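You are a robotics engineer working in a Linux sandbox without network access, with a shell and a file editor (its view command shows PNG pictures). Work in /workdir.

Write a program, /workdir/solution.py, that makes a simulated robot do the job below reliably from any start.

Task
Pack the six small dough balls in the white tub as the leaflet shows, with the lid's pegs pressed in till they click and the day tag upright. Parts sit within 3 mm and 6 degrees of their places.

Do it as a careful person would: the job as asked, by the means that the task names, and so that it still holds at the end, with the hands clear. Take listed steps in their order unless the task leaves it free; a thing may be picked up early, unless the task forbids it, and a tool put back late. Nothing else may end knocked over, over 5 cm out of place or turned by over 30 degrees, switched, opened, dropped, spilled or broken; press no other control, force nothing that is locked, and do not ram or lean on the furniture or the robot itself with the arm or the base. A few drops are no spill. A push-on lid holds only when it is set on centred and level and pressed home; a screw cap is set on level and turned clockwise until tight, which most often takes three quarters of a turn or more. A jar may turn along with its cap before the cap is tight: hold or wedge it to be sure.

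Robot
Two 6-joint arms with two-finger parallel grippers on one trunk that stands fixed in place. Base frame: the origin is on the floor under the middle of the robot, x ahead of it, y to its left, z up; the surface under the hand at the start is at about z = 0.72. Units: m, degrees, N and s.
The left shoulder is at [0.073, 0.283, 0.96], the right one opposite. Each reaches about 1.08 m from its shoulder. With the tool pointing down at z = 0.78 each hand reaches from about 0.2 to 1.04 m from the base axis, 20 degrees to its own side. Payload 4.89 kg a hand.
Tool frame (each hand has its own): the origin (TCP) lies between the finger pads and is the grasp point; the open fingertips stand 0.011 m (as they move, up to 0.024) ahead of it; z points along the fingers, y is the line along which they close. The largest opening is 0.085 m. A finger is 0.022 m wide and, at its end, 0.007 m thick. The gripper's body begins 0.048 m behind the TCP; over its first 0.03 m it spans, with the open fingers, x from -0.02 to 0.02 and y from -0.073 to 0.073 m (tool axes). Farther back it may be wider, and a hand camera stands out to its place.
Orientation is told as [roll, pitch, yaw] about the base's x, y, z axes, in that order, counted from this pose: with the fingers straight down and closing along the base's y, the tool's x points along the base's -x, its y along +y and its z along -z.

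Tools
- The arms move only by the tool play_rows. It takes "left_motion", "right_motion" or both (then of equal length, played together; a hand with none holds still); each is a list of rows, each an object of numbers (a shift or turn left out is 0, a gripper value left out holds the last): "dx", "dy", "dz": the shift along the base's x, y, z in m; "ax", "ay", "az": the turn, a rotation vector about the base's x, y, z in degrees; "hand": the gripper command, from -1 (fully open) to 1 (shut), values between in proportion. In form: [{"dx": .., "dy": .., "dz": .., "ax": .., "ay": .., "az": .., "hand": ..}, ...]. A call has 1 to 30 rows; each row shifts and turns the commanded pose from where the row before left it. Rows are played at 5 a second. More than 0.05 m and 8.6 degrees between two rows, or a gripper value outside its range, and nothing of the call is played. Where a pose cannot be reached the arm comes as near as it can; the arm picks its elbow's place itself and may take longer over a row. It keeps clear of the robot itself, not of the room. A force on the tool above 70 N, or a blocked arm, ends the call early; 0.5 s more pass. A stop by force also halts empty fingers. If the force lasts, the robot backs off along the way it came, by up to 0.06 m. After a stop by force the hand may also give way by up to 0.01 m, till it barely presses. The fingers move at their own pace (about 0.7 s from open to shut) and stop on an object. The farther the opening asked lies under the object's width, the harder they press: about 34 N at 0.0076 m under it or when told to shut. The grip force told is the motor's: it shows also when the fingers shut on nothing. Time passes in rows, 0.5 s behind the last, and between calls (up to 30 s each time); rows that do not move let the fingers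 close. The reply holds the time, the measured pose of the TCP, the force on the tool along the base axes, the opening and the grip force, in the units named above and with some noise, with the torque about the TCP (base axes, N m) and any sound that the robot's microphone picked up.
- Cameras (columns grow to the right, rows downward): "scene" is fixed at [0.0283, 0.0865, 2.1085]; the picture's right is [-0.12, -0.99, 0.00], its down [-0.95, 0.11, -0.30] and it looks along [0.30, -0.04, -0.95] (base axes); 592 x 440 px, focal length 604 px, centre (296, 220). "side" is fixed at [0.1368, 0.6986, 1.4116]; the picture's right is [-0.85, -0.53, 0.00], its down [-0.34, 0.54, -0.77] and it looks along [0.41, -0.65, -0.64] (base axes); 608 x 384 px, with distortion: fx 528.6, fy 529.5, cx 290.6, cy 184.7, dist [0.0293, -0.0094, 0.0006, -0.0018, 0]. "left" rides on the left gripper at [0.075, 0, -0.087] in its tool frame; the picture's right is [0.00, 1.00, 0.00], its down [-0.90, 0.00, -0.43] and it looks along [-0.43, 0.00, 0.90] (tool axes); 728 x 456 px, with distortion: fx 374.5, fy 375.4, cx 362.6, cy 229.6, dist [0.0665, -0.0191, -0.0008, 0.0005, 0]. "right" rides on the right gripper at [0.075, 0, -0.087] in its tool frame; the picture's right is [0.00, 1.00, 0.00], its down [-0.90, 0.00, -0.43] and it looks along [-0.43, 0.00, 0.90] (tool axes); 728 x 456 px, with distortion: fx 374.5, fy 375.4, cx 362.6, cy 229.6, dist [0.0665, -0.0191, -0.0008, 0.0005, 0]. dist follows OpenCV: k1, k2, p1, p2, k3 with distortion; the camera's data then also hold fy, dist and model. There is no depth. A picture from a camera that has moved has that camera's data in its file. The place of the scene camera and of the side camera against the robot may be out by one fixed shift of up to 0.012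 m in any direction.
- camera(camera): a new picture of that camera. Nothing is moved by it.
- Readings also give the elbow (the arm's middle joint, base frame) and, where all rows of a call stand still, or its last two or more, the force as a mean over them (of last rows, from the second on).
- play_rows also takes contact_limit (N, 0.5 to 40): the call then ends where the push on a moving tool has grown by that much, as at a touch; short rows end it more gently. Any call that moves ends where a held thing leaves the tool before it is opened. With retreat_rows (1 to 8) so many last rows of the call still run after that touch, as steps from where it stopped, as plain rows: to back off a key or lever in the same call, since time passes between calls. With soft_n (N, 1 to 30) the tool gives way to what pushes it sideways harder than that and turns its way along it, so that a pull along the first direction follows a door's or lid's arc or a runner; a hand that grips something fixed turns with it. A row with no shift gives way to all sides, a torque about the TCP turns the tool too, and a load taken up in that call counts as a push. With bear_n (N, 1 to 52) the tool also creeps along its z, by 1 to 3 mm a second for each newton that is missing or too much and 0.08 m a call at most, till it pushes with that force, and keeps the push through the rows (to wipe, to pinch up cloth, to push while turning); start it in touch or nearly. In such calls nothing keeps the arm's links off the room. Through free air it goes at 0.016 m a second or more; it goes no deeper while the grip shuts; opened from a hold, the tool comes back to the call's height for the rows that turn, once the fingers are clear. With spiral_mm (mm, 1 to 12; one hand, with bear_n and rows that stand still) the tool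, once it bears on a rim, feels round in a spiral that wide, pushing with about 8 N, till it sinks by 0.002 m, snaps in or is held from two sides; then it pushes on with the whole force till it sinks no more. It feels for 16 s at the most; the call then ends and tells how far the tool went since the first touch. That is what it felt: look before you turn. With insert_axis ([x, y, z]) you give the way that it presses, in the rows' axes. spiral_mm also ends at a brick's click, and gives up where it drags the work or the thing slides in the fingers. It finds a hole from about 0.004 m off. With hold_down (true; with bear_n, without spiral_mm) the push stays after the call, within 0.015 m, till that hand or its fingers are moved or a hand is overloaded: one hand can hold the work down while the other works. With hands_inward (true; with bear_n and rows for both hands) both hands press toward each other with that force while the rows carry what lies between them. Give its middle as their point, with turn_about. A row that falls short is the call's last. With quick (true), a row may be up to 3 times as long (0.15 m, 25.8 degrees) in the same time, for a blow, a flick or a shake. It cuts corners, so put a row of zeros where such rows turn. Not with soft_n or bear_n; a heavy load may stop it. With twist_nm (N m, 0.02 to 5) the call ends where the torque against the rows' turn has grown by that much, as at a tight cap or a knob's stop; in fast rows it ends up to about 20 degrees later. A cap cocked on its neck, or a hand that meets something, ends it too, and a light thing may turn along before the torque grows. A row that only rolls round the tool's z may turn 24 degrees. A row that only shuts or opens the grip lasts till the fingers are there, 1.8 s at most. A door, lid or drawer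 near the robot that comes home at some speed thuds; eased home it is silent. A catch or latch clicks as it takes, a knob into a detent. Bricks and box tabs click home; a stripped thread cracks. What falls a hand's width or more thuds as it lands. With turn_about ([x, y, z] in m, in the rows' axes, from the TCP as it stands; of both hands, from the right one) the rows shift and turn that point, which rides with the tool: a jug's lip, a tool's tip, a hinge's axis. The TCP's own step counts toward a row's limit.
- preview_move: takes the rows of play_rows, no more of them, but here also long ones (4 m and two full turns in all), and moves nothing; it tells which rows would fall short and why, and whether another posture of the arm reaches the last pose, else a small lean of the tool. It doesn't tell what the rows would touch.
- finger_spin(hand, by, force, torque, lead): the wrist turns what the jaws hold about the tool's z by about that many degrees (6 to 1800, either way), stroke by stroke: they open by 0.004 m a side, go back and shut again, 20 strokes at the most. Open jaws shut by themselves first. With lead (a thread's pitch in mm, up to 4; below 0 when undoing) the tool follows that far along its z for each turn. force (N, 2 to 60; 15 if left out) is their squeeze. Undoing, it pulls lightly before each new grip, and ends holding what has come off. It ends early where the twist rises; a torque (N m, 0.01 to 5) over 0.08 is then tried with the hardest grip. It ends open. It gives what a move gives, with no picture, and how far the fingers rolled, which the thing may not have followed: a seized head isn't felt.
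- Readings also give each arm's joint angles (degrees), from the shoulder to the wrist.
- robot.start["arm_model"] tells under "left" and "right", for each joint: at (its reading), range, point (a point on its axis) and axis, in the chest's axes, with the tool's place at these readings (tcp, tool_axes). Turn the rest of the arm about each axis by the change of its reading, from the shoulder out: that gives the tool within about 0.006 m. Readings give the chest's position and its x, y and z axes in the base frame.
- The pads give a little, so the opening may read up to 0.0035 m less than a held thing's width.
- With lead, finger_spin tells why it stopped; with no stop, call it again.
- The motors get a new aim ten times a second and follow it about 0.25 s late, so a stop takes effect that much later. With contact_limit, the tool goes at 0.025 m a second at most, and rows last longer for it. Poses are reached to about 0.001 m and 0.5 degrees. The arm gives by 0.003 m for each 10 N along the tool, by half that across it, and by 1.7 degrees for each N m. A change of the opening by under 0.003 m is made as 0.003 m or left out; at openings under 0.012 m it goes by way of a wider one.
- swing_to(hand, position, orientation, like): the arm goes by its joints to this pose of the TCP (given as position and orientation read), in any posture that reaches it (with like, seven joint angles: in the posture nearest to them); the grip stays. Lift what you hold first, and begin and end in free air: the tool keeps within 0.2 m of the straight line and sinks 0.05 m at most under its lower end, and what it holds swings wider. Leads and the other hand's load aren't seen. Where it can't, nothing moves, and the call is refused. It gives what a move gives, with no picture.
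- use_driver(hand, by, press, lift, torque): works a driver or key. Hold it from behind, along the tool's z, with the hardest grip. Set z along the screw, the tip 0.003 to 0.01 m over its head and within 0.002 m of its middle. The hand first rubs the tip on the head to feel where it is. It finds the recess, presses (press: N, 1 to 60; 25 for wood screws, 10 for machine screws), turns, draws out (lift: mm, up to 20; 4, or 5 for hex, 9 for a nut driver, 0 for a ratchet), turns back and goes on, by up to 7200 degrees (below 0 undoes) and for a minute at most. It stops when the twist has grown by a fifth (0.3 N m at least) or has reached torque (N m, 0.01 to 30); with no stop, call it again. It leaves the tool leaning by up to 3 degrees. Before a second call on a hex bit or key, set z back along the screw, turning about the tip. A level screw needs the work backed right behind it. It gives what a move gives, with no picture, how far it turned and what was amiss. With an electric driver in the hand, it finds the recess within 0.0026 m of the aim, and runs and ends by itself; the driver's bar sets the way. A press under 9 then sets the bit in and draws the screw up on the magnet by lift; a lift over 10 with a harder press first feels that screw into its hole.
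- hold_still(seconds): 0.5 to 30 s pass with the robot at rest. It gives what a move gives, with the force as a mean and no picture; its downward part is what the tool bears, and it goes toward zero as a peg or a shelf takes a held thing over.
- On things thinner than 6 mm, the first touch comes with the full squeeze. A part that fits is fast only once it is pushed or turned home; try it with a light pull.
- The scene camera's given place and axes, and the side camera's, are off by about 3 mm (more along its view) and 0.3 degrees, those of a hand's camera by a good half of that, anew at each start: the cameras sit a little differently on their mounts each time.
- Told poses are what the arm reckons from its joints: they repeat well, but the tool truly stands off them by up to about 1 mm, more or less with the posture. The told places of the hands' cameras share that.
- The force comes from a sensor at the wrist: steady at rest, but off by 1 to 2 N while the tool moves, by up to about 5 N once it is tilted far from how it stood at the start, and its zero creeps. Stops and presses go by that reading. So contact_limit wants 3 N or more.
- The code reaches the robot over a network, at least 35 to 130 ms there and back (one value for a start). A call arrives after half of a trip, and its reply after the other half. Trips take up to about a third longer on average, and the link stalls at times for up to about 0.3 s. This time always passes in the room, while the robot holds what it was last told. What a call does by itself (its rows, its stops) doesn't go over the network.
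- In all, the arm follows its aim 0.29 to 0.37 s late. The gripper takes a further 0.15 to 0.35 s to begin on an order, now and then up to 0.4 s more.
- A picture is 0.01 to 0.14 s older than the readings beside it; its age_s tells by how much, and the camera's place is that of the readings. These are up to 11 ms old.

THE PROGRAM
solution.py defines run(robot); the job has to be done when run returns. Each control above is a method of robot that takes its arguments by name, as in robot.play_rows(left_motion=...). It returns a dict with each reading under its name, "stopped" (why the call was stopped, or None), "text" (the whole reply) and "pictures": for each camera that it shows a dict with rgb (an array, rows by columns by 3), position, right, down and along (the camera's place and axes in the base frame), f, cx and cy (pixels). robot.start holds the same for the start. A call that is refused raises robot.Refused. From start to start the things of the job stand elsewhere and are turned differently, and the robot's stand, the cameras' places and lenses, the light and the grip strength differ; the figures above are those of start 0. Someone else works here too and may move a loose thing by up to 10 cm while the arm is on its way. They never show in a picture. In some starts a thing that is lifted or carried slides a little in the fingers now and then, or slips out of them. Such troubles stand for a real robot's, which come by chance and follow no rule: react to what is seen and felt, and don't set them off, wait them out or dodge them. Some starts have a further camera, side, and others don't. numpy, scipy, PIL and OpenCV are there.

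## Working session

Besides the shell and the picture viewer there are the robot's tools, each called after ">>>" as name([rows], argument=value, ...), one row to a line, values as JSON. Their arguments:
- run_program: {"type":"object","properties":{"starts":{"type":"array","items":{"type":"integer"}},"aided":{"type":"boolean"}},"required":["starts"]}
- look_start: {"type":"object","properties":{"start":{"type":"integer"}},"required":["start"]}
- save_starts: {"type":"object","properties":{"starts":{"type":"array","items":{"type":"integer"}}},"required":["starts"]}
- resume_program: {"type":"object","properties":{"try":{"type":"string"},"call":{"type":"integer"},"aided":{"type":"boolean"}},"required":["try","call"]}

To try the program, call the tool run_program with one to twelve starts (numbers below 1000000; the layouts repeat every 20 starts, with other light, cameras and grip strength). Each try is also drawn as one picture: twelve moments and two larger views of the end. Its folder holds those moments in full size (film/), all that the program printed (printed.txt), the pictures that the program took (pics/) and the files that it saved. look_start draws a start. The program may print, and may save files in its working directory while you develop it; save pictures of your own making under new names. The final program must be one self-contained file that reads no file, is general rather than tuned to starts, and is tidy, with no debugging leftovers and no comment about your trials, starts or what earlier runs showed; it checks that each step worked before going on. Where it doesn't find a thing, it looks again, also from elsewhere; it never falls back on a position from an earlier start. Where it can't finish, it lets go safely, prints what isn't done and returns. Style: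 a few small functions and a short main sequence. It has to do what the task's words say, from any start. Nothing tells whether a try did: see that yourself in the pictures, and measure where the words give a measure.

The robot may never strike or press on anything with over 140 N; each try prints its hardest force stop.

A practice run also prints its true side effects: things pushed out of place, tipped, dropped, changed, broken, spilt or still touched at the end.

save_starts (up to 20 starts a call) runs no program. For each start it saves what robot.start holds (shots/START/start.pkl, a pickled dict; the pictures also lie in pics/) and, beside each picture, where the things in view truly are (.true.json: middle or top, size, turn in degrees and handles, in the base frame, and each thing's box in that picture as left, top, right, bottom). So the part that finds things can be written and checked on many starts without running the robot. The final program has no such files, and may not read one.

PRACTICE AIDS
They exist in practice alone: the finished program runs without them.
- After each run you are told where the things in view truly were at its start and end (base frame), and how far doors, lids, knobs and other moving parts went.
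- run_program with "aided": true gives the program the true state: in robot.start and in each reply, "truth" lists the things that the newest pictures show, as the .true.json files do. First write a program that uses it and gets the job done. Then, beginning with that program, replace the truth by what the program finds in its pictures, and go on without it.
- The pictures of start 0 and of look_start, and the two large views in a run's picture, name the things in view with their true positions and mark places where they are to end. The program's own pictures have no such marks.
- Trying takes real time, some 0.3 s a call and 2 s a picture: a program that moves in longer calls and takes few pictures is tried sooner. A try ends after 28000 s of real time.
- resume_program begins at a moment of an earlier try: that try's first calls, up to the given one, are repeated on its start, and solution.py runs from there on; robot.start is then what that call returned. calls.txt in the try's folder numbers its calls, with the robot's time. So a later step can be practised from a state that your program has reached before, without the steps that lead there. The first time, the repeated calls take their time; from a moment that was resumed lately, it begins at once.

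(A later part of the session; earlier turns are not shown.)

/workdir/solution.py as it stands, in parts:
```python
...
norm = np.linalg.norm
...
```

View /workdir/runs/067_start323/film.png

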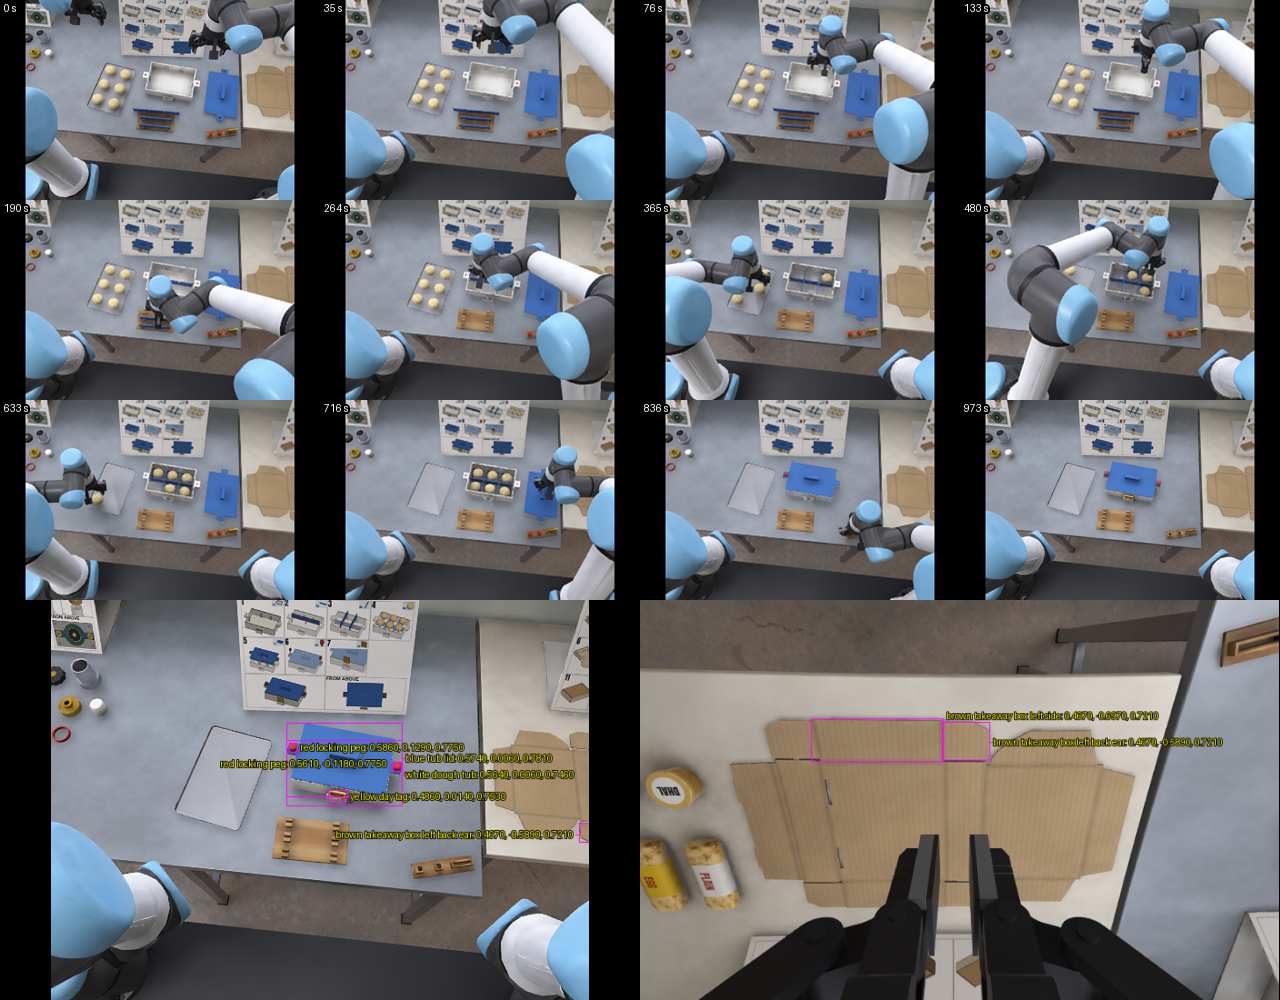

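```bash
cd /workdir; grep -n "^HOLE_X\|POCKET_Y *=\|HOLE_X.*=" solution.py | head -3; python3 - <<'EOF'
import numpy as np
# true end places (mm, deg) as reported: tub | long | shorts | balls | lid | tag | pegs
E={320:((531,-39,-93),(541,-40,-93),[(538,-76,177),(542,-4,177)],[(583,30),(573,-114),(578,-42),(499,-109),(508,34),(503,-38)],(540,-40,86),(452,-34,-94),[(533,-163),(547,84)]),
321:((665,-75,-96),(674,-76,-96),[(670,-112,174),(678,-40,174)],[(718,-8),(645,0),(639,-71),(629,-143),(710,-79),(703,-151)],(674,-75,84),(586,-66,-96),[(687,47),(661,-199)]),
322:((462,-7,-86),(471,-6,-86),[(474,-42,-176),(469,30,-176)],[(431,63),(513,-75),(435,-9),(440,-81),(504,67),(508,-3)],(472,-7,94),(383,-11,-86),[(463,118),(479,-130)]),
323:((564,6,-96),(574,5,-96),[(570,-30,174),(578,41,174)],[(545,80),(604,-69),(617,74),(530,-61),(537,9),(611,2)],(574,6,84),(486,14,-96),[(561,-118),(586,129)]),
324:((438,-3,-88),(447,-2,-88),[(448,-39,-178),(446,33,-178)],[(486,-74),(411,-75),(484,-2),(410,-3),(483,70),(408,68)],(447,-3,91),(359,-5,-88),[(450,-126),(444,122)]),
325:((551,-77,-94),(560,-78,-94),[(558,-114,177),(563,-42,176)],[(528,-3),(601,-8),(597,-80),(523,-76),(592,-151),(519,-147)],(561,-77,86),(472,-72,-94),[(552,-201),(568,46)]),
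326:((623,-54,-86),(632,-54,-86),[(635,-90,-176),(629,-17,-176)],[(595,-57),(663,20),(590,15),(600,-129),(668,-52),(674,-124)],(632,-53,94),(544,-59,-86),[(641,-177),(623,70)]),
327:((602,-147,-99),(611,-148,-99),[(605,-184,171),(617,-113,171)],[(658,-83),(647,-154),(562,-213),(635,-224),(587,-71),(574,-142)],(611,-148,81),(523,-134,-100),[(631,-26),(591,-271)]),
328:((579,-66,-95),(589,-67,-95),[(585,-103,175),(592,-31,175)],[(632,2),(546,-136),(626,-71),(620,-142),(558,8),(552,-63)],(588,-67,85),(500,-60,-95),[(599,56),(578,-191)]),
329:((446,-132,-86),(455,-131,-86),[(457,-167,-176),(452,-95,-176)],[(497,-200),(424,-206),(493,-128),(418,-134),(486,-57),(413,-62)],(455,-131,94),(367,-137,-86),[(464,-255),(446,-8)])}
for s,(tub,lo,sh,ba,lid,tag,pg) in E.items():
    a=np.radians(tub[2]); R=np.array([[np.cos(a),np.sin(a)],[-np.sin(a),np.cos(a)]])
    f=lambda p,places: min(np.linalg.norm(R@(np.array(p[:2])-tub[:2])-(0,9.25)-np.array(q)) for q in places)
    turn=max(abs((p[2]-tub[2]+45)%90-45) for p in (lo,*sh,lid,tag))
    print(s,"dividers %.1f"%max(f(lo,[(0,0)]),*(f(p,[(36,0),(-36,0)]) for p in sh)),"balls %.1f"%max(f(p,[(x,y) for x in(-72,0,72) for y in(-37,37)]) for p in ba),"lid %.1f"%f(lid,[(0,0)]),"pegs %.1f"%max(f(p,[(124,0),(-124,0)]) for p in pg),"tag %.1f"%f(tag,[(0,-88)]),"turn",turn)
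EOF
cmp solution.py runs/067_start329/solution.py && echo "solution.py is the one last run"
```

```text
117:POCKET_Y, HOLE_X = -88.3, 124
320 dividers 0.9 balls 2.1 lid 0.6 pegs 0.8 tag 0.9 turn 1
321 dividers 0.5 balls 1.9 lid 1.0 pegs 0.4 tag 1.0 turn 0
322 dividers 0.5 balls 1.7 lid 1.0 pegs 0.9 tag 1.6 turn 0
323 dividers 1.1 balls 2.1 lid 1.3 pegs 0.8 tag 0.4 turn 0
324 dividers 0.7 balls 2.0 lid 0.4 pegs 1.7 tag 0.8 turn 1
325 dividers 0.5 balls 1.2 lid 1.0 pegs 0.9 tag 0.7 turn 1
326 dividers 0.8 balls 1.7 lid 0.4 pegs 0.7 tag 0.7 turn 0
327 dividers 0.5 balls 2.0 lid 0.5 pegs 0.7 tag 1.4 turn 1
328 dividers 0.8 balls 1.3 lid 0.3 pegs 0.9 tag 1.0 turn 0
329 dividers 0.8 balls 1.2 lid 0.4 pegs 0.7 tag 0.7 turn 0
solution.py is the one last run
```

View /workdir/runs/067_start321/film.png

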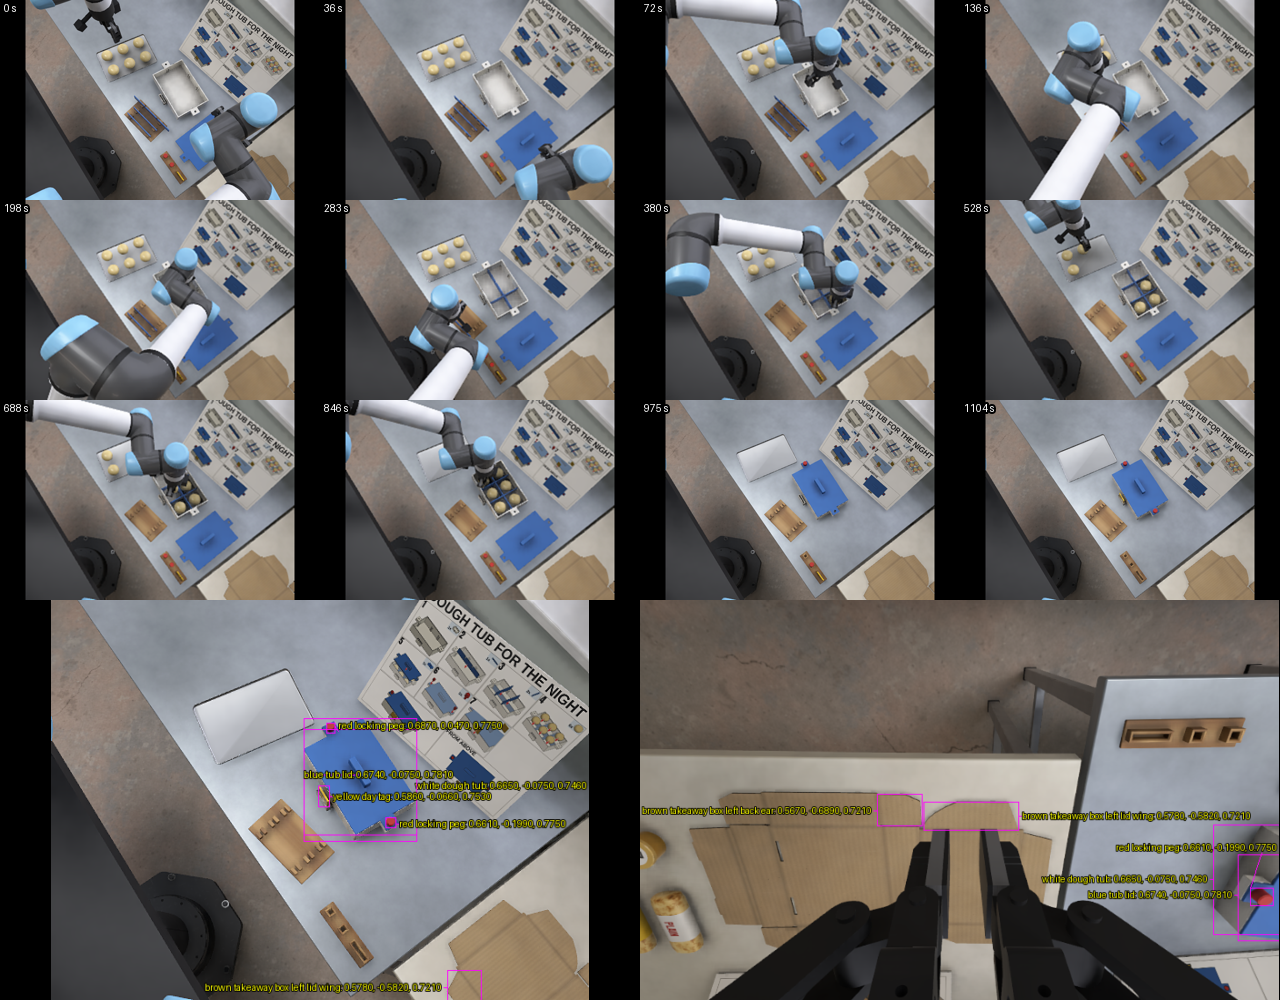

